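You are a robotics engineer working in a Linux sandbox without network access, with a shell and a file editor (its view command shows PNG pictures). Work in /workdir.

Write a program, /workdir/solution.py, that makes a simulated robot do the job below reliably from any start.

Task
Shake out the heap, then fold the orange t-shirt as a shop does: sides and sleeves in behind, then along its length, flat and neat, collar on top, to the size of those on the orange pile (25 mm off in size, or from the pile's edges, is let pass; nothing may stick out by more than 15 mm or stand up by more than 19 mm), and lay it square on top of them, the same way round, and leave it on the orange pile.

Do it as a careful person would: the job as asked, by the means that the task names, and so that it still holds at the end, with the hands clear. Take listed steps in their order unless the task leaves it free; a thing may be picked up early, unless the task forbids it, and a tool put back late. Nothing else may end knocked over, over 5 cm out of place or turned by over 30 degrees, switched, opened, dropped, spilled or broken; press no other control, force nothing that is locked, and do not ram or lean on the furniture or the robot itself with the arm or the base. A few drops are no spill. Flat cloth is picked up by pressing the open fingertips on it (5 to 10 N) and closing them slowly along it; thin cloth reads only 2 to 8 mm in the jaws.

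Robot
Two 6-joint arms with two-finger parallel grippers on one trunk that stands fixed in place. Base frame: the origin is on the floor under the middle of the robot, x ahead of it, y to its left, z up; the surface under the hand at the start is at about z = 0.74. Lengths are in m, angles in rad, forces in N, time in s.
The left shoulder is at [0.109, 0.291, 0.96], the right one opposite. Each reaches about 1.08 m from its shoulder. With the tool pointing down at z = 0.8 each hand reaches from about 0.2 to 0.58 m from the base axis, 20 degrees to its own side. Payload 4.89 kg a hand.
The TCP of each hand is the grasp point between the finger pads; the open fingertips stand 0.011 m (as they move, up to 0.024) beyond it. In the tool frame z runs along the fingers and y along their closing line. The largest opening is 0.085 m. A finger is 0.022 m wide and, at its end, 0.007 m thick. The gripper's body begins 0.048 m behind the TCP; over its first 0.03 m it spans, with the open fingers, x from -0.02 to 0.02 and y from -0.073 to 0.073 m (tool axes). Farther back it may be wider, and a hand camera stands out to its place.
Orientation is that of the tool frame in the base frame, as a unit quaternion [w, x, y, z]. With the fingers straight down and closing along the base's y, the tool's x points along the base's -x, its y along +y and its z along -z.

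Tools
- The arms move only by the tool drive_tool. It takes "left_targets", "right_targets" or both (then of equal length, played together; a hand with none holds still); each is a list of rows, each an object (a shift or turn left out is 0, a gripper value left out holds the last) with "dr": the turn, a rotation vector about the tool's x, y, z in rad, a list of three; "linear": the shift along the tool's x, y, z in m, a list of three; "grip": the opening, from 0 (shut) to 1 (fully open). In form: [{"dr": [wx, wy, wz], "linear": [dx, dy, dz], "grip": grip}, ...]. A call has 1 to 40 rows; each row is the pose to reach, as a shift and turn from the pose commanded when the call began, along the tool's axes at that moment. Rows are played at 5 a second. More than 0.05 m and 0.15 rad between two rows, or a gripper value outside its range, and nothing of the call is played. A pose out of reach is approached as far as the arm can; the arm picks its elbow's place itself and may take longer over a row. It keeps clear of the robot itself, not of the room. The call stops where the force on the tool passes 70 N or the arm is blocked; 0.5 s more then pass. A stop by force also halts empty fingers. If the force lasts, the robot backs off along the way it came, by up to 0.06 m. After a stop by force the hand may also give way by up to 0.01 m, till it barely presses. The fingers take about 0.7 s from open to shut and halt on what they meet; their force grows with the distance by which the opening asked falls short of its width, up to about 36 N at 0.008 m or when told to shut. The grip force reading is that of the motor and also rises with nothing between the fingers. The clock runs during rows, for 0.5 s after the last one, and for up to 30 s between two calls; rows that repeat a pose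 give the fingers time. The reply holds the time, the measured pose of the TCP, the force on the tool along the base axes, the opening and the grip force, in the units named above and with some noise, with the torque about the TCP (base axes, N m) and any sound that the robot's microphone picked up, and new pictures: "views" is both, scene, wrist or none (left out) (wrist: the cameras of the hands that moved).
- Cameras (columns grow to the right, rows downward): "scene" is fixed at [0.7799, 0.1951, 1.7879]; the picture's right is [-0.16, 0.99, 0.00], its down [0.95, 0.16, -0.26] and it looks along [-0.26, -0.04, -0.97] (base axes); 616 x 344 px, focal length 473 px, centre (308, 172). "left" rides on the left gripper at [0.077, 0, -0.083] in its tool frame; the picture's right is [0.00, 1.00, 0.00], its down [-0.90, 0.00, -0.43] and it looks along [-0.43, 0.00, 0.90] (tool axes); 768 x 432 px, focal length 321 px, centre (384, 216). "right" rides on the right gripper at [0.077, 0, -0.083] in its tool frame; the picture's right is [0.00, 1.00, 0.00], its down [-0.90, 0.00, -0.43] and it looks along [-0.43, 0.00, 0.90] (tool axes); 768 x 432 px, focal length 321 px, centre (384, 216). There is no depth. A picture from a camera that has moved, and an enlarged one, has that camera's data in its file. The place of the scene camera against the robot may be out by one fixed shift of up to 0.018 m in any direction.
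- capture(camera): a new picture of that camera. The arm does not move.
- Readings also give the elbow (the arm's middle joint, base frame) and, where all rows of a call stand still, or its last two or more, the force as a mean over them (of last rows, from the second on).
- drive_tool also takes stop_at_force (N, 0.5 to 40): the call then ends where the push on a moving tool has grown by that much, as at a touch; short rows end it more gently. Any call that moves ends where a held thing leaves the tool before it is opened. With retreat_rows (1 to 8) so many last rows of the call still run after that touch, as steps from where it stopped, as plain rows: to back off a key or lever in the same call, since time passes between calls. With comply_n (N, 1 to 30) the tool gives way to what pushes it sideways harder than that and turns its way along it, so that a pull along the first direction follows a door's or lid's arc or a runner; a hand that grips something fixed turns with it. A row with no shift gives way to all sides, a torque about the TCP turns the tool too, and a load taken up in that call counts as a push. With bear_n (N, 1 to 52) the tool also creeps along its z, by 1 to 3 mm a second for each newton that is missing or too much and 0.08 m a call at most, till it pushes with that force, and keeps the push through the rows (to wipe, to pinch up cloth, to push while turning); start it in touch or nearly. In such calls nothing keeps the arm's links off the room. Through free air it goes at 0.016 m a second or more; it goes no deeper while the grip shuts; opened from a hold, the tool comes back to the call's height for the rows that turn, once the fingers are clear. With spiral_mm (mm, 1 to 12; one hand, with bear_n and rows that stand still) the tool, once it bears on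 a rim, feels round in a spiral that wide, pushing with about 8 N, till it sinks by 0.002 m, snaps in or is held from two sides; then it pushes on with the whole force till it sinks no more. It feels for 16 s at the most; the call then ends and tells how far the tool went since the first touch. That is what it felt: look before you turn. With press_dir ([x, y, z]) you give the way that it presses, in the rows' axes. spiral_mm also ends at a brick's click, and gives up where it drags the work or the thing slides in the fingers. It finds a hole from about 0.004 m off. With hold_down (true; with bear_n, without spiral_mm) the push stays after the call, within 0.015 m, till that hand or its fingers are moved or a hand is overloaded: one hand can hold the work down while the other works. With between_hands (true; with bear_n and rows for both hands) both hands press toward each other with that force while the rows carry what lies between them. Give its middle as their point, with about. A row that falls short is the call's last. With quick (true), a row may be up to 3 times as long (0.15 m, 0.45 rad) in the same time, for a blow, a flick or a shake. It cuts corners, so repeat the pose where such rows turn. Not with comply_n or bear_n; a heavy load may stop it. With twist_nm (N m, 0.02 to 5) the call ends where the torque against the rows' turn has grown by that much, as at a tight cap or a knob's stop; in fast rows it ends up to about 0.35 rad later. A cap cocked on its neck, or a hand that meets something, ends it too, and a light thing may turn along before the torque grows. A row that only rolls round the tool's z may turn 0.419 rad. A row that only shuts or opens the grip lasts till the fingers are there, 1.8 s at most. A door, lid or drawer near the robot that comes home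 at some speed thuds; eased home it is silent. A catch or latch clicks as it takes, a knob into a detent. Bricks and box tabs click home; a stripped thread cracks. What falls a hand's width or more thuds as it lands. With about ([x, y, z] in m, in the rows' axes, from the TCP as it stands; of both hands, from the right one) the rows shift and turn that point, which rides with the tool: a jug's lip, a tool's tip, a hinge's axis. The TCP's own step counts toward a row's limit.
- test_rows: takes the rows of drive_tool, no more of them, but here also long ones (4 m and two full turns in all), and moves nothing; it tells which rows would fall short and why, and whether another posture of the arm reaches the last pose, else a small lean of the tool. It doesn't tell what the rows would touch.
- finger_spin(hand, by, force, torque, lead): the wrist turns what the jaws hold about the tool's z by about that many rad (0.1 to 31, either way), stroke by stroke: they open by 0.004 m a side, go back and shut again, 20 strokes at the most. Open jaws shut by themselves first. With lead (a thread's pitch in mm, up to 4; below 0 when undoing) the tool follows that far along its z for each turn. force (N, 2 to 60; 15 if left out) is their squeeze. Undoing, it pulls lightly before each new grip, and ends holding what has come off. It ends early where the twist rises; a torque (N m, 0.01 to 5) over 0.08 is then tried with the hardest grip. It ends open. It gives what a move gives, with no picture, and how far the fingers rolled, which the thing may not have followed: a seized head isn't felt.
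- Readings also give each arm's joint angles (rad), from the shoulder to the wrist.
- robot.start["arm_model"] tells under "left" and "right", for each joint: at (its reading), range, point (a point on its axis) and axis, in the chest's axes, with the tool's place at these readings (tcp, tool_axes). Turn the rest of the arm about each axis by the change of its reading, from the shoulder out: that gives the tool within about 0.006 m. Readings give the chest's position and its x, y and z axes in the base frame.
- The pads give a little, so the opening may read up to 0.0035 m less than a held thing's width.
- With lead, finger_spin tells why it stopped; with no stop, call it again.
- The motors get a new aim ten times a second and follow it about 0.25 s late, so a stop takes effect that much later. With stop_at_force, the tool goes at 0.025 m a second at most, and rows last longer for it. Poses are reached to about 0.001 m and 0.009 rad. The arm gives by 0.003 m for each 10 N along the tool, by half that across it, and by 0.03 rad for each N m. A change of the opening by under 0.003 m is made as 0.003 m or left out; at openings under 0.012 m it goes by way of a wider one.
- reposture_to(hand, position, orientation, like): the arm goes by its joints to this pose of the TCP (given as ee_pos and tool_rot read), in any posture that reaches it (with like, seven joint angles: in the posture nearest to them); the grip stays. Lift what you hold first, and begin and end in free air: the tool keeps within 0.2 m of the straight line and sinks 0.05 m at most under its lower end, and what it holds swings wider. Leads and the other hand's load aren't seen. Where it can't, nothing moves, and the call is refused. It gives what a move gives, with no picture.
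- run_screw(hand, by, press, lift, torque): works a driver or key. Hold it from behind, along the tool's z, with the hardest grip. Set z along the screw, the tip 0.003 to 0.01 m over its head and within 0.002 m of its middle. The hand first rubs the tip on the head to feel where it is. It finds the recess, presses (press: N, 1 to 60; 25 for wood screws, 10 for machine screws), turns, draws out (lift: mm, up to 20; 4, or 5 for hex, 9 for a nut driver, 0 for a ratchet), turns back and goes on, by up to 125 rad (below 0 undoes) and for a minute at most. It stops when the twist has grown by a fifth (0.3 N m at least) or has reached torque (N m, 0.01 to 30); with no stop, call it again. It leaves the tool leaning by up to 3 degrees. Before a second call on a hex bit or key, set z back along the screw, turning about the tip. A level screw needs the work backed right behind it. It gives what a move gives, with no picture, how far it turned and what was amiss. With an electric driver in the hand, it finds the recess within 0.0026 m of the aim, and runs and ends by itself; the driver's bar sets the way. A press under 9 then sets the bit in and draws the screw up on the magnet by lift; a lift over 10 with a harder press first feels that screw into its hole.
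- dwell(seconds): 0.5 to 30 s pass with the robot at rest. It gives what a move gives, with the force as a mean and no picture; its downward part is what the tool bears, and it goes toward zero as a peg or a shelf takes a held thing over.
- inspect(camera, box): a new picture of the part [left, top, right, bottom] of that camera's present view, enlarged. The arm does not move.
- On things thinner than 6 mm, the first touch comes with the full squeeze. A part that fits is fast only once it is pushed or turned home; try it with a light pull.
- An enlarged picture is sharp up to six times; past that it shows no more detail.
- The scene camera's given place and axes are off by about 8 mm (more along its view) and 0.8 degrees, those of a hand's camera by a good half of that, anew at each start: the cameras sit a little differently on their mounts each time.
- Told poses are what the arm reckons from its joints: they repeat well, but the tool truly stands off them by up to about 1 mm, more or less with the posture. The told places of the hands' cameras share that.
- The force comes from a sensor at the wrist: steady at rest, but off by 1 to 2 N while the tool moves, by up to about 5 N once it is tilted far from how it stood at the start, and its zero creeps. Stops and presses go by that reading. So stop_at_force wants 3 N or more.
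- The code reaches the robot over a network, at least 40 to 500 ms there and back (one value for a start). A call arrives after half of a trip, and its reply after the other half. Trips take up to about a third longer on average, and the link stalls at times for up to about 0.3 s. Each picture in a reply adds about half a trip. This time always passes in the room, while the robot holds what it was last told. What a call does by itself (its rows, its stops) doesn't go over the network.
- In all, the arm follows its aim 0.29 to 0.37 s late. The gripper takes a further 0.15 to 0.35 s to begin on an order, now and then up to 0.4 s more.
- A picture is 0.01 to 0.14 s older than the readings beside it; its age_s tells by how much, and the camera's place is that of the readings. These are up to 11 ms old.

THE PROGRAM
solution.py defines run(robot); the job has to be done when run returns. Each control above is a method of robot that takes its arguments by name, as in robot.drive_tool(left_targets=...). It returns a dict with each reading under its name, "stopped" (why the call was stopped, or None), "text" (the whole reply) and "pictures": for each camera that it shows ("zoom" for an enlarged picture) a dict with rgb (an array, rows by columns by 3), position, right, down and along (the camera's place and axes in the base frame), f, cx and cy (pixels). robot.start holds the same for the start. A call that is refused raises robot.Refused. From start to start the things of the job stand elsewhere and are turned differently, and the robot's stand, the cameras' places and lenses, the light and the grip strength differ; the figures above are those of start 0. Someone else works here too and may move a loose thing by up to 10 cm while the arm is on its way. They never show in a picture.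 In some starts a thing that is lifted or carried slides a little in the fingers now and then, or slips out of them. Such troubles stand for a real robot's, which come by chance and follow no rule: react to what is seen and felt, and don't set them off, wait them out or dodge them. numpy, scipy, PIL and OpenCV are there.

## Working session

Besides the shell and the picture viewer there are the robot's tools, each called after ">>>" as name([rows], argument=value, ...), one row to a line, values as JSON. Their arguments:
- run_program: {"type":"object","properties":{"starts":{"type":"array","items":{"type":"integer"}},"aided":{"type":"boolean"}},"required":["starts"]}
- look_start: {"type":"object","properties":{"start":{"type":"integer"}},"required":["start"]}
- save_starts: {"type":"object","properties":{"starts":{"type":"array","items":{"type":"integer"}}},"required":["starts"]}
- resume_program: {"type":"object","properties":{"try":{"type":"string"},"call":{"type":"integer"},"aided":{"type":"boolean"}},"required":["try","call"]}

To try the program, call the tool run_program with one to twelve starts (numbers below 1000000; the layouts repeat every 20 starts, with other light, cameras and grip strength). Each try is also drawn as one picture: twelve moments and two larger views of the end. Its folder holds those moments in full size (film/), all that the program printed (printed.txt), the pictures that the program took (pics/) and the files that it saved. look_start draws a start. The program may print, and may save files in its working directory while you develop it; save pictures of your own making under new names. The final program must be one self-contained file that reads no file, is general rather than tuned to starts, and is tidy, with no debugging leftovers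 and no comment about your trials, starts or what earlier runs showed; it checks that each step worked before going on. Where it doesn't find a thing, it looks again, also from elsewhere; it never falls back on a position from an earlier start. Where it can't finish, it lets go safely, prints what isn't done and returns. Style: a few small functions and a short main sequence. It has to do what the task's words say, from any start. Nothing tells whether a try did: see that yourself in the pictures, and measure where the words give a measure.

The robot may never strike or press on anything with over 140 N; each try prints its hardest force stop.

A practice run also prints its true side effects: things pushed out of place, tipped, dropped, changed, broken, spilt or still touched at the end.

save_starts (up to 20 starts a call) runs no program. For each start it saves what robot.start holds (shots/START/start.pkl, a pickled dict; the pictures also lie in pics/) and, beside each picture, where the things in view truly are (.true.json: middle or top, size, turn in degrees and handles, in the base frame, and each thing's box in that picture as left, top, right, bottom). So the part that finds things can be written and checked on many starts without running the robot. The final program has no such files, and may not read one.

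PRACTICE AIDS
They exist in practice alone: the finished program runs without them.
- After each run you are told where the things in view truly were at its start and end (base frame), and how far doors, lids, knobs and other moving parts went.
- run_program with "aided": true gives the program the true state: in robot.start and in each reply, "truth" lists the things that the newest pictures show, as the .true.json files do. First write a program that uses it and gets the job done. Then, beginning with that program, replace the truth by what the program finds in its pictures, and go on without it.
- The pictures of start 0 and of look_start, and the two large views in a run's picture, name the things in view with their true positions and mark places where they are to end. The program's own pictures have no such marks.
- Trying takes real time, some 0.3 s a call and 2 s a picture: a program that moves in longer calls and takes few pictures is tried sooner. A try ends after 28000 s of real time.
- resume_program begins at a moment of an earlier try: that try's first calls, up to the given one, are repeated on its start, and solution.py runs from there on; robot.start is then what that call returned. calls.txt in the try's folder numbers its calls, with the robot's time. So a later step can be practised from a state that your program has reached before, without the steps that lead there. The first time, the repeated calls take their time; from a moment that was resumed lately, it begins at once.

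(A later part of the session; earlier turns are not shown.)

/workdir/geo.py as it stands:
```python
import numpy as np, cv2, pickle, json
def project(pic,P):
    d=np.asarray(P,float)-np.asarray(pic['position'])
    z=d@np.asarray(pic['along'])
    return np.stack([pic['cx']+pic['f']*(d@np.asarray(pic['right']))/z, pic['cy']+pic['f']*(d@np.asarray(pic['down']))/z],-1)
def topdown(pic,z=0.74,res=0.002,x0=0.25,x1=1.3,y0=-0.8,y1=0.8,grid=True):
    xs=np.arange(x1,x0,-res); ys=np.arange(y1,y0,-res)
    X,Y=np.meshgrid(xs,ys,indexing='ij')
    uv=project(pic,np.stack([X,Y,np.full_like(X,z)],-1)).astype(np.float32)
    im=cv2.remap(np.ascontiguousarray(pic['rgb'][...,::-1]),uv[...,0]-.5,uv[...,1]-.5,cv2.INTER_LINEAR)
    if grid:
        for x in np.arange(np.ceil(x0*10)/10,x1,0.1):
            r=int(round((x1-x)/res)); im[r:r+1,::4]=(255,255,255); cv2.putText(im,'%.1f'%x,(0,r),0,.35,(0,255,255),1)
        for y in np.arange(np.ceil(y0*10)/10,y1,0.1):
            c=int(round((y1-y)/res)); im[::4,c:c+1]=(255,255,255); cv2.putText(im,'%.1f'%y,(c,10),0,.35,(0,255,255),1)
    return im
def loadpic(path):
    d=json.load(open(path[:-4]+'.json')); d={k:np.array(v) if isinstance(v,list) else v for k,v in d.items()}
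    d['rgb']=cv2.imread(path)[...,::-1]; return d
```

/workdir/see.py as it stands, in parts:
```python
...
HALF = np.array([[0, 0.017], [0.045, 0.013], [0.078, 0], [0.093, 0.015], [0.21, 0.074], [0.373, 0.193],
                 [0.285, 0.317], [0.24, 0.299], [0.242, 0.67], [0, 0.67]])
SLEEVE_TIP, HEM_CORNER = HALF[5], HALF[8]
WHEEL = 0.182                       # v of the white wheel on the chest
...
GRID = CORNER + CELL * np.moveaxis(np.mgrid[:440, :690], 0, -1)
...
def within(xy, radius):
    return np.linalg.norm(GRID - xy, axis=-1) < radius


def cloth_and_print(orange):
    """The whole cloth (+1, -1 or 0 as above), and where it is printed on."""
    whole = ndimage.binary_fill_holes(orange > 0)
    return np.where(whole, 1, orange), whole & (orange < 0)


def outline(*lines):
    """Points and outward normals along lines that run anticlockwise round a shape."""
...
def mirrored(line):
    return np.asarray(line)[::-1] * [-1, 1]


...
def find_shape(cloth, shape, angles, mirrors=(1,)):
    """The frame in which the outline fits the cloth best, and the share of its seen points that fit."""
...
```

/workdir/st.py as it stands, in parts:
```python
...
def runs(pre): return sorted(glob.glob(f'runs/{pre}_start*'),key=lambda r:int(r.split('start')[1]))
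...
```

```bash
cd /workdir && cat > t5.py <<'E'
from tags import *
import see as P
from see import *
P.DBG=type('D',(),{'note':staticmethod(lambda *a:None)})
shoulder = outline(np.vstack([mirrored(HALF[1:3]), HALF[:8], [[0.241, 0.42]]]))
ims=[];lab=[]
for run in ('008','009','013'):
  for r in runs(run):
    n=0;L=None
    for l in open(r+'/log.txt'):
        if l.startswith('['): L=np.array(l.split(' l [')[1].split(']')[0].split(','),float)
        if l.startswith('# chart'): n=int(l.split()[2])
        if l.startswith('# diag') and L[0]<.6:
            o=(cv2.imread(f'{r}/chart{n:02d}.png',0)[::-1,::-1].astype(float)-128)/100
            if o.shape!=GRID.shape[:2]: continue
            cloth,white=cloth_and_print(o)
            f,share=find_shape(cloth,shoulder,np.radians(np.arange(110,151,4)))
            d=np.linalg.norm(f(HEM_CORNER)-L[:2]); w=np.sum(white&within(f([0,WHEEL]),.06))
            print(r[5:],n,'share %.2f ang %.0f hem %.2f white %d'%(share,np.degrees(f.angle),d,w),'| was',l[7:30].strip())
E
python t5.py | sort -k4 -n
```

```text
008_start21 4 share 0.30 ang 118 hem 0.20 white 0 | was 0.963 222.783 -1 False
008_start23 7 share 0.31 ang 119 hem 0.19 white 0 | was 0.944 223.41 -1 False [
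008_start39 7 share 0.31 ang 123 hem 0.17 white 0 | was 0.962 229.641 -1 False
013_start5 9 share 0.33 ang 103 hem 0.20 white 0 | was 0.553 89.436 1 False [0
013_start5 5 share 0.37 ang 118 hem 0.11 white 0 | was 0.63 96.54 1 False [0.4
009_start20 4 share 0.39 ang 108 hem 0.10 white 0 | was 0.738 74.614 1 False [0
013_start5 7 share 0.43 ang 104 hem 0.19 white 0 | was 0.731 87.95 1 False [0.
013_start8 7 share 0.43 ang 126 hem 0.12 white 0 | was 0.684 273.726 -1 False
009_start20 6 share 0.44 ang 117 hem 0.17 white 0 | was 0.69 274.912 -1 False [
008_start20 4 share 0.46 ang 118 hem 0.19 white 0 | was 0.893 59.302 1 False [
013_start3 4 share 0.59 ang 117 hem 0.05 white 0 | was 0.784 180.976 -1 False
008_start24 4 share 0.60 ang 118 hem 0.07 white 0 | was 0.722 112.502 1 False [
008_start39 5 share 0.62 ang 105 hem 0.19 white 0 | was 0.596 104.96 1 False [0
009_start23 7 share 0.67 ang 117 hem 0.08 white 0 | was 0.674 116.653 1 False [
013_start2 5 share 0.74 ang 126 hem 0.04 white 0 | was 0.741 126.003 1 False [
008_start20 8 share 0.83 ang 131 hem 0.12 white 0 | was 0.815 130.957 1 False [
013_start4 4 share 0.83 ang 118 hem 0.05 white 0 | was 0.833 118.433 1 False [
009_start23 9 share 0.84 ang 138 hem 0.02 white 900 | was 0.843 138.121 1 True [0
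008_start24 6 share 0.85 ang 131 hem 0.11 white 891 | was 0.868 130.983 1 True [0
008_start36 4 share 0.87 ang 134 hem 0.06 white 991 | was 0.889 134.103 1 True [0
008_start37 4 share 0.87 ang 132 hem 0.06 white 1099 | was 0.906 131.782 1 True [0
008_start20 6 share 0.89 ang 133 hem 0.05 white 804 | was 0.889 132.506 1 False [
013_start16 4 share 0.89 ang 129 hem 0.05 white 896 | was 0.889 129.384 1 True [0
008_start35 4 share 0.90 ang 134 hem 0.05 white 982 | was 0.9 133.525 1 True [0.3
008_start33 6 share 0.91 ang 133 hem 0.04 white 977 | was 0.926 133.249 1 True [0
013_start2 7 share 0.91 ang 134 hem 0.02 white 1055 | was 0.907 133.759 1 True [0
008_start33 4 share 0.94 ang 131 hem 0.04 white 0 | was 0.907 131.347 1 False [
009_start15 4 share 0.94 ang 133 hem 0.05 white 959 | was 0.961 133.463 1 True [0
009_start17 4 share 0.94 ang 134 hem 0.07 white 909 | was 0.944 134.422 1 True [0
013_start15 5 share 0.94 ang 133 hem 0.07 white 918 | was 0.942 133.098 1 True [0
009_start11 4 share 0.96 ang 135 hem 0.05 white 885 | was 0.963 134.618 1 True [0
009_start36 4 share 0.96 ang 136 hem 0.07 white 992 | was 0.963 135.569 1 True [0
013_start0 6 share 0.96 ang 136 hem 0.06 white 857 | was 0.963 136.467 1 True [0
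013_start17 4 share 0.98 ang 134 hem 0.05 white 893 | was 0.981 134.417 1 True [0
008_start27 4 share 1.00 ang 135 hem 0.06 white 1000 | was 1.0 134.975 1 True [0.3
008_start31 4 share 1.00 ang 134 hem 0.05 white 934 | was 1.0 133.519 1 True [0.3
009_start16 4 share 1.00 ang 130 hem 0.05 white 955 | was 1.0 129.977 1 True [0.4
009_start27 4 share 1.00 ang 135 hem 0.05 white 1057 | was 1.0 135.408 1 True [0.3
009_start31 4 share 1.00 ang 136 hem 0.07 white 927 | was 1.0 135.513 1 True [0.3
009_start35 4 share 1.00 ang 133 hem 0.06 white 803 | was 1.0 133.149 1 True [0.3
009_start37 4 share 1.00 ang 135 hem 0.05 white 1044 | was 1.0 134.509 1 True [0.3
009_start7 4 share 1.00 ang 138 hem 0.08 white 950 | was 1.0 137.735 1 True [0.3
013_start0 4 share 1.00 ang 134 hem 0.03 white 0 | was 1.0 133.713 1 False [0.
013_start1 5 share 1.00 ang 135 hem 0.02 white 923 | was 1.0 134.51 1 True [0.38
013_start12 4 share 1.00 ang 135 hem 0.04 white 0 | was 1.0 134.643 1 False [0.
013_start12 6 share 1.00 ang 136 hem 0.05 white 906 | was 1.0 135.593 1 True [0.3
013_start4 6 share 1.00 ang 138 hem 0.03 white 937 | was 1.0 137.562 1 True [0.3
013_start7 4 share 1.00 ang 135 hem 0.06 white 946 | was 1.0 135.023 1 True [0.3
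```

```bash
cd /workdir && ls && cat build.sh && cat p_head.py && cat p_see.py
```

```text
body.py
build.sh
cal.py
clear.py
e1.py
e2.py
e3.py
e_pinch.py
fin.py
gaps.py
geo.py
holds.py
keep_009.py
keep_013.py
kin.py
lib0.py
log.txt
meas.py
mk.py
mock.py
mock2.py
montage.py
own.py
p_dbg.py
p_head.py
p_move.py
p_see.py
p_steps.py
pics
pilechk.py
runs
see.py
shots
solution.py
st.py
start0
strips.py
t1.py
t2.py
t3.py
t4.py
t5.py
tags.py
top.py
v
variants.txt
#!/bin/bash
cd /workdir
cat p_head.py p_see.py p_move.py p_steps.py > body.py
( cat body.py; echo "VARIANTS = $(cat variants.txt 2>/dev/null || echo {})"; cat p_dbg.py ) > solution.py
cat p_head.py p_see.py > see.py
"""Shake out the heaped t-shirt, fold it as a shop does and lay it on the orange pile.

The shirt is hung by its lowest point until the hands have two opposite corners, spread face up
with the collar to the right, and folded under three times: near side, far side, lower half.
"""
import cv2
import numpy as np
from scipy import ndimage, optimize
from scipy.spatial.transform import Rotation

LEFT, RIGHT = HANDS = ("left", "right")
OTHER = {LEFT: RIGHT, RIGHT: LEFT}
SIDE = {LEFT: 1.0, RIGHT: -1.0}
ARM_BASE = {LEFT: np.array([0.06, 0.42]), RIGHT: np.array([0.06, -0.42])}
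TABLE = 0.74
PILE_TOP = TABLE + 0.045
WIDTH, LENGTH = 0.286, 0.372        # a folded shirt

# Half of the shirt's outline as (u, v): u across from its middle, v from the collar to the hem.
HALF = np.array([[0, 0.017], [0.045, 0.013], [0.078, 0], [0.093, 0.015], [0.21, 0.074], [0.373, 0.193],
                 [0.285, 0.317], [0.24, 0.299], [0.242, 0.67], [0, 0.67]])
SLEEVE_TIP, HEM_CORNER = HALF[5], HALF[8]
WHEEL = 0.182                       # v of the white wheel on the chest

CELL = 0.002
CORNER = np.array([0.26, -0.70])
GRID = CORNER + CELL * np.moveaxis(np.mgrid[:440, :690], 0, -1)


class Trouble(Exception):
    """A step did not work."""


def unit(v):
    return np.asarray(v, float) / np.linalg.norm(v)


def heading(angle):
    return np.array([np.cos(angle), np.sin(angle)])


def angle_of(v):
    return np.arctan2(v[1], v[0])


class Frame:
    """Place of a flat thing: (u, v) on it -> (x, y). Its v axis points at the given angle."""

    def __init__(self, origin, angle, mirror=1):
        self.origin, self.angle, self.mirror = np.asarray(origin, float), angle, mirror
        self.axes = np.array([mirror * heading(angle - np.pi / 2), heading(angle)])

    def __call__(self, uv):
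        return self.origin + np.asarray(uv) @ self.axes

    def local(self, xy):
        return (np.asarray(xy) - self.origin) @ self.axes.T


def mean_frame(frames):
    return Frame(np.mean([frame.origin for frame in frames], axis=0), np.mean([frame.angle for frame in frames]))


# ---------------------------------------------------------------- seeing

def colours(picture, points):
    """Redness, yellowness and log brightness at these 3-D points; NaN where they are out of sight."""
    rays = points - np.asarray(picture["position"])
    depth = np.maximum(rays @ np.asarray(picture["along"]), 1e-6)
    a, b = rays @ np.asarray(picture["right"]) / depth, rays @ np.asarray(picture["down"]) / depth
    r, g, blue = np.moveaxis(np.log(cv2.GaussianBlur(picture["rgb"].astype(np.float32), (0, 0), 0.8) + 4), -1, 0)
    columns, rows = (np.float32(picture[c] + picture["f"] * t - 0.5) for c, t in (("cx", a), ("cy", b)))
    seen = cv2.remap(np.dstack([r - g, g - blue, g]), columns, rows, cv2.INTER_LINEAR, borderValue=[np.nan] * 3)
    seen[(b > 0.10) & (np.abs(a) > 0.36 - 0.3 * b)] = np.nan        # behind the open fingers
    return seen


def level(z):
    return np.dstack([GRID, np.full(GRID.shape[:2], z)])


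def table_colour(picture):
    seen = colours(picture, level(TABLE))[(GRID[..., 0] > 0.45) & (np.abs(GRID[..., 1]) < 0.45)]
    seen = seen[np.isfinite(seen[:, 0])]
    return np.median(seen[seen[:, 2] > np.percentile(seen[:, 2], 60)], axis=0)


def orangeness(seen, table):
    """+1 on orange cloth, -1 off it, 0 where nothing is seen."""
    return np.nan_to_num(np.clip((seen[..., 0] - table[0] - 0.15) / 0.08, -1, 1))


def value_at(image, xy):
    cells = np.moveaxis((np.asarray(xy) - CORNER) / CELL, -1, 0)
    return ndimage.map_coordinates(image, cells, order=1)


def largest(mask):
    labels, count = ndimage.label(ndimage.binary_opening(mask, iterations=2))
    if not count:
        raise Trouble("no cloth is seen")
    return labels == 1 + np.argmax(np.bincount(labels.ravel())[1:])


def within(xy, radius):
    return np.linalg.norm(GRID - xy, axis=-1) < radius


def cloth_and_print(orange):
    """The whole cloth (+1, -1 or 0 as above), and where it is printed on."""
    whole = ndimage.binary_fill_holes(orange > 0)
    return np.where(whole, 1, orange), whole & (orange < 0)


def outline(*lines):
    """Points and outward normals along lines that run anticlockwise round a shape."""
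    points, normals = [], []
    for line in lines:
        for a, b in zip(np.asarray(line, float)[:-1], np.asarray(line, float)[1:]):
            n = max(1, round(np.linalg.norm(b - a) / 0.015))
            points += [a + (b - a) * (i + 0.5) / n for i in range(n)]
            normals += [unit([b[1] - a[1], a[0] - b[0]])] * n
    return np.array(points), np.array(normals)


def mirrored(line):
    return np.asarray(line)[::-1] * [-1, 1]


def folded(length):
    """The outline of a shirt with both sides folded in, down to this v."""
    half = np.vstack([HALF[:4], [[WIDTH / 2, 0.04], [WIDTH / 2, length], [0, length]]])
    return outline(half, mirrored(half))


def agreement(cloth, frame, shape, margin):
    """For each outline point: 1 where cloth lies inside it and none outside."""
    points, normals = shape
    return (value_at(cloth, frame(points - margin * normals)) - value_at(cloth, frame(points + margin * normals))) / 2


def find_shape(cloth, shape, angles, mirrors=(1,)):
    """The frame in which the outline fits the cloth best, and the share of its seen points that fit."""
    coarse = ndimage.gaussian_filter(cloth, 2)[::3, ::3].astype(np.float32)
    coarse, (points, normals), found = np.pad(coarse, 60), shape, []
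    for frame in (Frame([0, 0], angle, mirror) for angle in angles for mirror in mirrors):
        cells = [np.rint(frame(points + side * normals) / (3 * CELL)).astype(int) for side in (-0.012, 0.012)]
        low = np.vstack(cells).min(0)
        kernel = np.zeros(np.vstack(cells).max(0) - low + 1, np.float32)
        for where, sign in zip(cells, (1, -1)):
            np.add.at(kernel, tuple((where - low).T), sign)
        _, score, _, (column, row) = cv2.minMaxLoc(cv2.matchTemplate(coarse, kernel, cv2.TM_CCORR))
        found.append((score, CORNER + 3 * CELL * (np.array([row, column]) - low - 60), frame))
    _, origin, frame = max(found, key=lambda f: f[0])
    smooth = ndimage.gaussian_filter(cloth, 2.5)

    def moved(step):
        trial = Frame([0, 0], frame.angle + 4 * step[2], frame.mirror)
        return Frame(origin + step[:2] + frame(points.mean(0)) - trial(points.mean(0)), trial.angle, trial.mirror)

    best = moved(optimize.minimize(lambda step: -agreement(smooth, moved(step), shape, 0.005).sum(), np.zeros(3),
                                   method="Nelder-Mead",
                                   options={"initial_simplex": np.eye(4, 3) * 0.006, "xatol": 2e-4}).x)
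    seen = np.abs(value_at(cloth, best(points + 0.012 * normals))) > 0.01
    return best, np.sum(agreement(cloth, best, shape, 0.012) > 0.6) / max(seen.sum(), len(points) / 2)


def reach(cloth, start, way):
    """How far the cloth goes on from start along this unit vector; NaN if it runs out of sight."""
    steps = np.arange(0, 0.4, 0.001)
    lanes = start + steps[:, None, None] * way + np.linspace(-0.01, 0.01, 5)[:, None] * [way[1], -way[0]]
    profile = value_at(cloth, lanes).mean(1)
    end = np.argmax(profile <= 0)
    return steps[end] if profile[end:end + 8].min() < -0.5 else np.nan


def side_line(cloth, frame, side, first, last):
    """u of the cloth's edge on this side, as a straight function of v."""
    vs = np.arange(first, last, 0.02)
    us = side * np.array([reach(cloth, frame([0, v]), side * frame.axes[0]) for v in vs])
    seen = np.isfinite(us)
    DBG.note("side", side, np.int32(1000 * us[seen]).tolist())  #D
    if seen.sum() < 3:
        raise Trouble("the shirt's side is not seen")
    return np.poly1d(np.polyfit(vs[seen], us[seen], 1))


def find_print(white):
    """The shirt's frame from the wheel and the line of text on its chest; None if they don't show."""
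    blobs = ndimage.binary_fill_holes(ndimage.binary_closing(white, iterations=3))
    depth = CELL * ndimage.distance_transform_edt(blobs)
    if depth.max() < 0.018:
        return None
    wheel = GRID[blobs & within(GRID[np.unravel_index(depth.argmax(), depth.shape)], 0.052)].mean(0)
    text = GRID[white & within(wheel, 0.13) & ~within(wheel, 0.052)]
    if len(text) < 80:
        return None
    across = np.linalg.eigh(np.cov(text.T))[1][:, 0]
    across *= np.sign(across @ (text.mean(0) - wheel))
    return Frame(wheel - WHEEL * across, angle_of(across))
```

```bash
cd /workdir && cat p_move.py
```

```text
# ---------------------------------------------------------------- moving

SLOW, BRISK, FREE = (0.045, 0.13), (0.075, 0.25), (0.12, 0.36)      # m and rad per row
TIP = 0.024                         # the shut fingertips stand this far beyond the TCP
RIDGE = 0.04                        # height of the ridge that fully opened fingers pinch up


def turned(vector):
    return Rotation.from_rotvec(vector).as_matrix()


def aim(direction, tilt=0.0):
    """The tool, leaning from straight down toward a direction, its camera behind, closing across it."""
    return turned([0, 0, direction]) @ turned([0, np.pi - tilt, 0])


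def inward(hand, turn=0.0, tilt=0.0):
    """The tool facing the other hand. Without a turn, the hands stand in a line along y."""
    return aim(turn - SIDE[hand] * np.pi / 2, tilt)


def outward_angle(hand, xy):
    return angle_of(np.asarray(xy)[:2] - ARM_BASE[hand])


def pose(hand, xy, z, tool):
    """A position and this orientation, leant away from the shoulder as far as the arm's reach needs."""
    place, direction = np.r_[xy[:2], z], outward_angle(hand, xy)
    for lean in np.arange(0, 1.7, 0.03):
        leant = turned(np.r_[heading(direction - np.pi / 2), 0] * lean) @ tool
        wrist = place - 0.2425 * leant[:, 2] - np.r_[ARM_BASE[hand], 0.96]
        plane = angle_of(wrist) + SIDE[hand] * np.arcsin(min(1, 0.127 / np.hypot(*wrist[:2])))
        normal = np.r_[heading(plane + np.pi / 2), 0]
        wrist -= 0.1 * unit(np.cross(leant[:, 2], normal))
        if np.linalg.norm(wrist - normal * (wrist @ normal)) < 0.8:
            break
    return place, leant


def abreast(middle, z, span, turn=0.0, tilts=(0.0, 0.0), roll=0.0):
    """Both hands a span apart, facing each other; a roll points their fingers away from the robot."""
    line = heading(turn + np.pi / 2)
    return {hand: pose(hand, np.asarray(middle) + SIDE[hand] * span / 2 * line, z,
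                       turned(-roll * np.r_[line, 0]) @ inward(hand, turn, tilt))
            for hand, tilt in zip(HANDS, tilts)}


class Arms:
    """The two arms, driven by poses in the base frame."""

    def __init__(self, robot):
        self.robot, self.reply = robot, robot.start

    def at(self, hand):
        return np.array(self.reply[hand + "_ee_pos"])

    def tool(self, hand):
        return Rotation.from_quat(np.roll(self.reply[hand + "_tool_rot"], -1)).as_matrix()

    def holds(self, hand):
        return 0.0008 < self.reply[hand + "_finger_gap"] < 0.02

    def thickness(self, hand):
        """Of the cloth in the fingers, as it would be without their squeeze."""
        return self.reply[hand + "_finger_gap"] + 3e-5 * self.reply[hand + "_finger_force"]

    def span(self):
        return np.linalg.norm(self.at(LEFT) - self.at(RIGHT))

    def shifted(self, hands, shift):
        return {hand: (self.at(hand) + shift, self.tool(hand)) for hand in hands}

    def picture(self, camera):
        reply = self.robot.capture(camera=camera)
        DBG.truth(reply)  #D
        return reply["pictures"][camera]

    def play(self, steps, grips=None, **options):
        """One row for each step (hand -> pose); grips is hand -> an opening, or one for each row."""
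        for first in range(0, len(steps), 40):
            rows = {}
            for hand in steps[0]:
                place, tool = self.at(hand), self.tool(hand)
                rows[hand + "_targets"] = mine = []
                for i, step in list(enumerate(steps))[first:first + 40]:
                    mine.append({"linear": (tool.T @ (step[hand][0] - place)).tolist(),
                                 "dr": Rotation.from_matrix(tool.T @ step[hand][1]).as_rotvec().tolist()})
                    if hand in (grips or {}):
                        mine[-1]["grip"] = float(np.broadcast_to(grips[hand], len(steps))[i])
            self.reply = self.robot.drive_tool(**rows, **options)
            DBG.call(self)  #D
            if self.reply["stopped"]:
                raise Trouble(self.reply["stopped"])

    def move(self, *stations, pace=SLOW, rest=0, **options):
        """Go in straight lines through the stations (hand -> pose), then rest for some rows."""
        now = self.shifted({hand for station in stations for hand in station}, 0)
        steps = []
        for station in stations:
            goal = {**now, **station}
            ways = {hand: (goal[hand][0] - place, Rotation.from_matrix(tool.T @ goal[hand][1]).as_rotvec())
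                    for hand, (place, tool) in now.items()}
            count = 1 + int(max(max(np.linalg.norm(way, axis=1) / pace) for way in ways.values()))
            steps += [{hand: (place + share * ways[hand][0], tool @ turned(share * ways[hand][1]))
                       for hand, (place, tool) in now.items()} for share in np.arange(1, count + 1) / count]
            now = goal
        self.play(steps + [now] * rest, quick=pace != SLOW, **options)

    def carry(self, *stations, hands=HANDS, **options):
        """Move with the cloth, and check that it is still held."""
        self.move(*stations, **options)
        if not all(self.holds(hand) for hand in hands):
            raise Trouble("the shirt slipped out of the fingers")


def pinch(arms, spots, opening=0.5, toward=None):
    """Pinch up a ridge at the spots (hand -> point, tool). The finger on the given side stays put.

    The wider the fingers start, the more layers they gather; the shirt's front alone is too little.
    """
    shut = np.r_[np.zeros(8), np.linspace(0, 1, 8)[1:], 1, 1]
    for _ in range(3):
        advance = 0.013 * opening ** 2      # of the fingertips, as they shut
        above = {hand: pose(hand, point, point[2] + 0.037 - advance, tool) for hand, (point, tool) in spots.items()}
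        arms.move({hand: (place + [0, 0, 0.06], tool) for hand, (place, tool) in above.items()},
                  pace=FREE, grips=dict.fromkeys(spots, opening), rest=1)
        arms.move(above)
        slide = {hand: arms.tool(hand)[:, 1] * RIDGE * opening for hand in spots}
        slide = {hand: way * (0.3 if toward is None else np.sign(way[:2] @ toward)) for hand, way in slide.items()}
        rises = 0.6 * advance * (1 - (1 - np.r_[0, shut[:-1]]) ** 2)
        arms.play([{hand: (arms.at(hand) + share * slide[hand] + [0, 0, rise], arms.tool(hand)) for hand in spots}
                   for share, rise in zip(shut, rises)], dict.fromkeys(spots, opening * (1 - shut)), bear_n=7)
        arms.move(*[arms.shifted(spots, [0, 0, z]) for z in (0.001, 0.002, 0.003, 0.006, 0.015)], rest=1,
                  views="wrist",  #D
                  grips=dict.fromkeys(spots, 0))
        DBG.note("pinched", {hand: round(1000 * arms.thickness(hand), 1) for hand in spots})  #D
        spots = {hand: (point + slide[hand] / 2, tool) for hand, (point, tool) in spots.items()
                 if arms.thickness(hand) < 0.0035}
        opening = min(1, opening + 0.15)
        if not spots:
            return
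    if not all(map(arms.holds, spots)):
        raise Trouble("the cloth could not be pinched up")


def tauten(arms, step=0.012):
    """Draw the hands apart until the cloth between them just begins to pull."""
    way, pulls = unit(arms.at(LEFT) - arms.at(RIGHT)), []
    for widening in (0, step, step, step, step):
        arms.carry({hand: (arms.at(hand) + SIDE[hand] * way * widening / 2, arms.tool(hand)) for hand in HANDS}, rest=3)
        pulls.append(np.subtract(arms.reply["right_mean force"], arms.reply["left_mean force"]) @ way / 2)
        if pulls[-1] - min(pulls) > 1.0:
            break
    DBG.note("taut", arms.span(), np.round(np.array(pulls) - min(pulls), 1).tolist())  #D


def let_go(arms, hands, onward=(0, 0)):
    """Open the fingers and draw them off upward, brushing the pinched ridge over on the way."""
    path = [(0, 0)] * 4 + [(0.02, 0.01), (0.045, 0.025), (0.045, 0.1)]
    arms.move(*[arms.shifted(hands, np.r_[np.multiply(onward, ahead), up]) for ahead, up in path],
              grips=dict.fromkeys(hands, 0.35))
```

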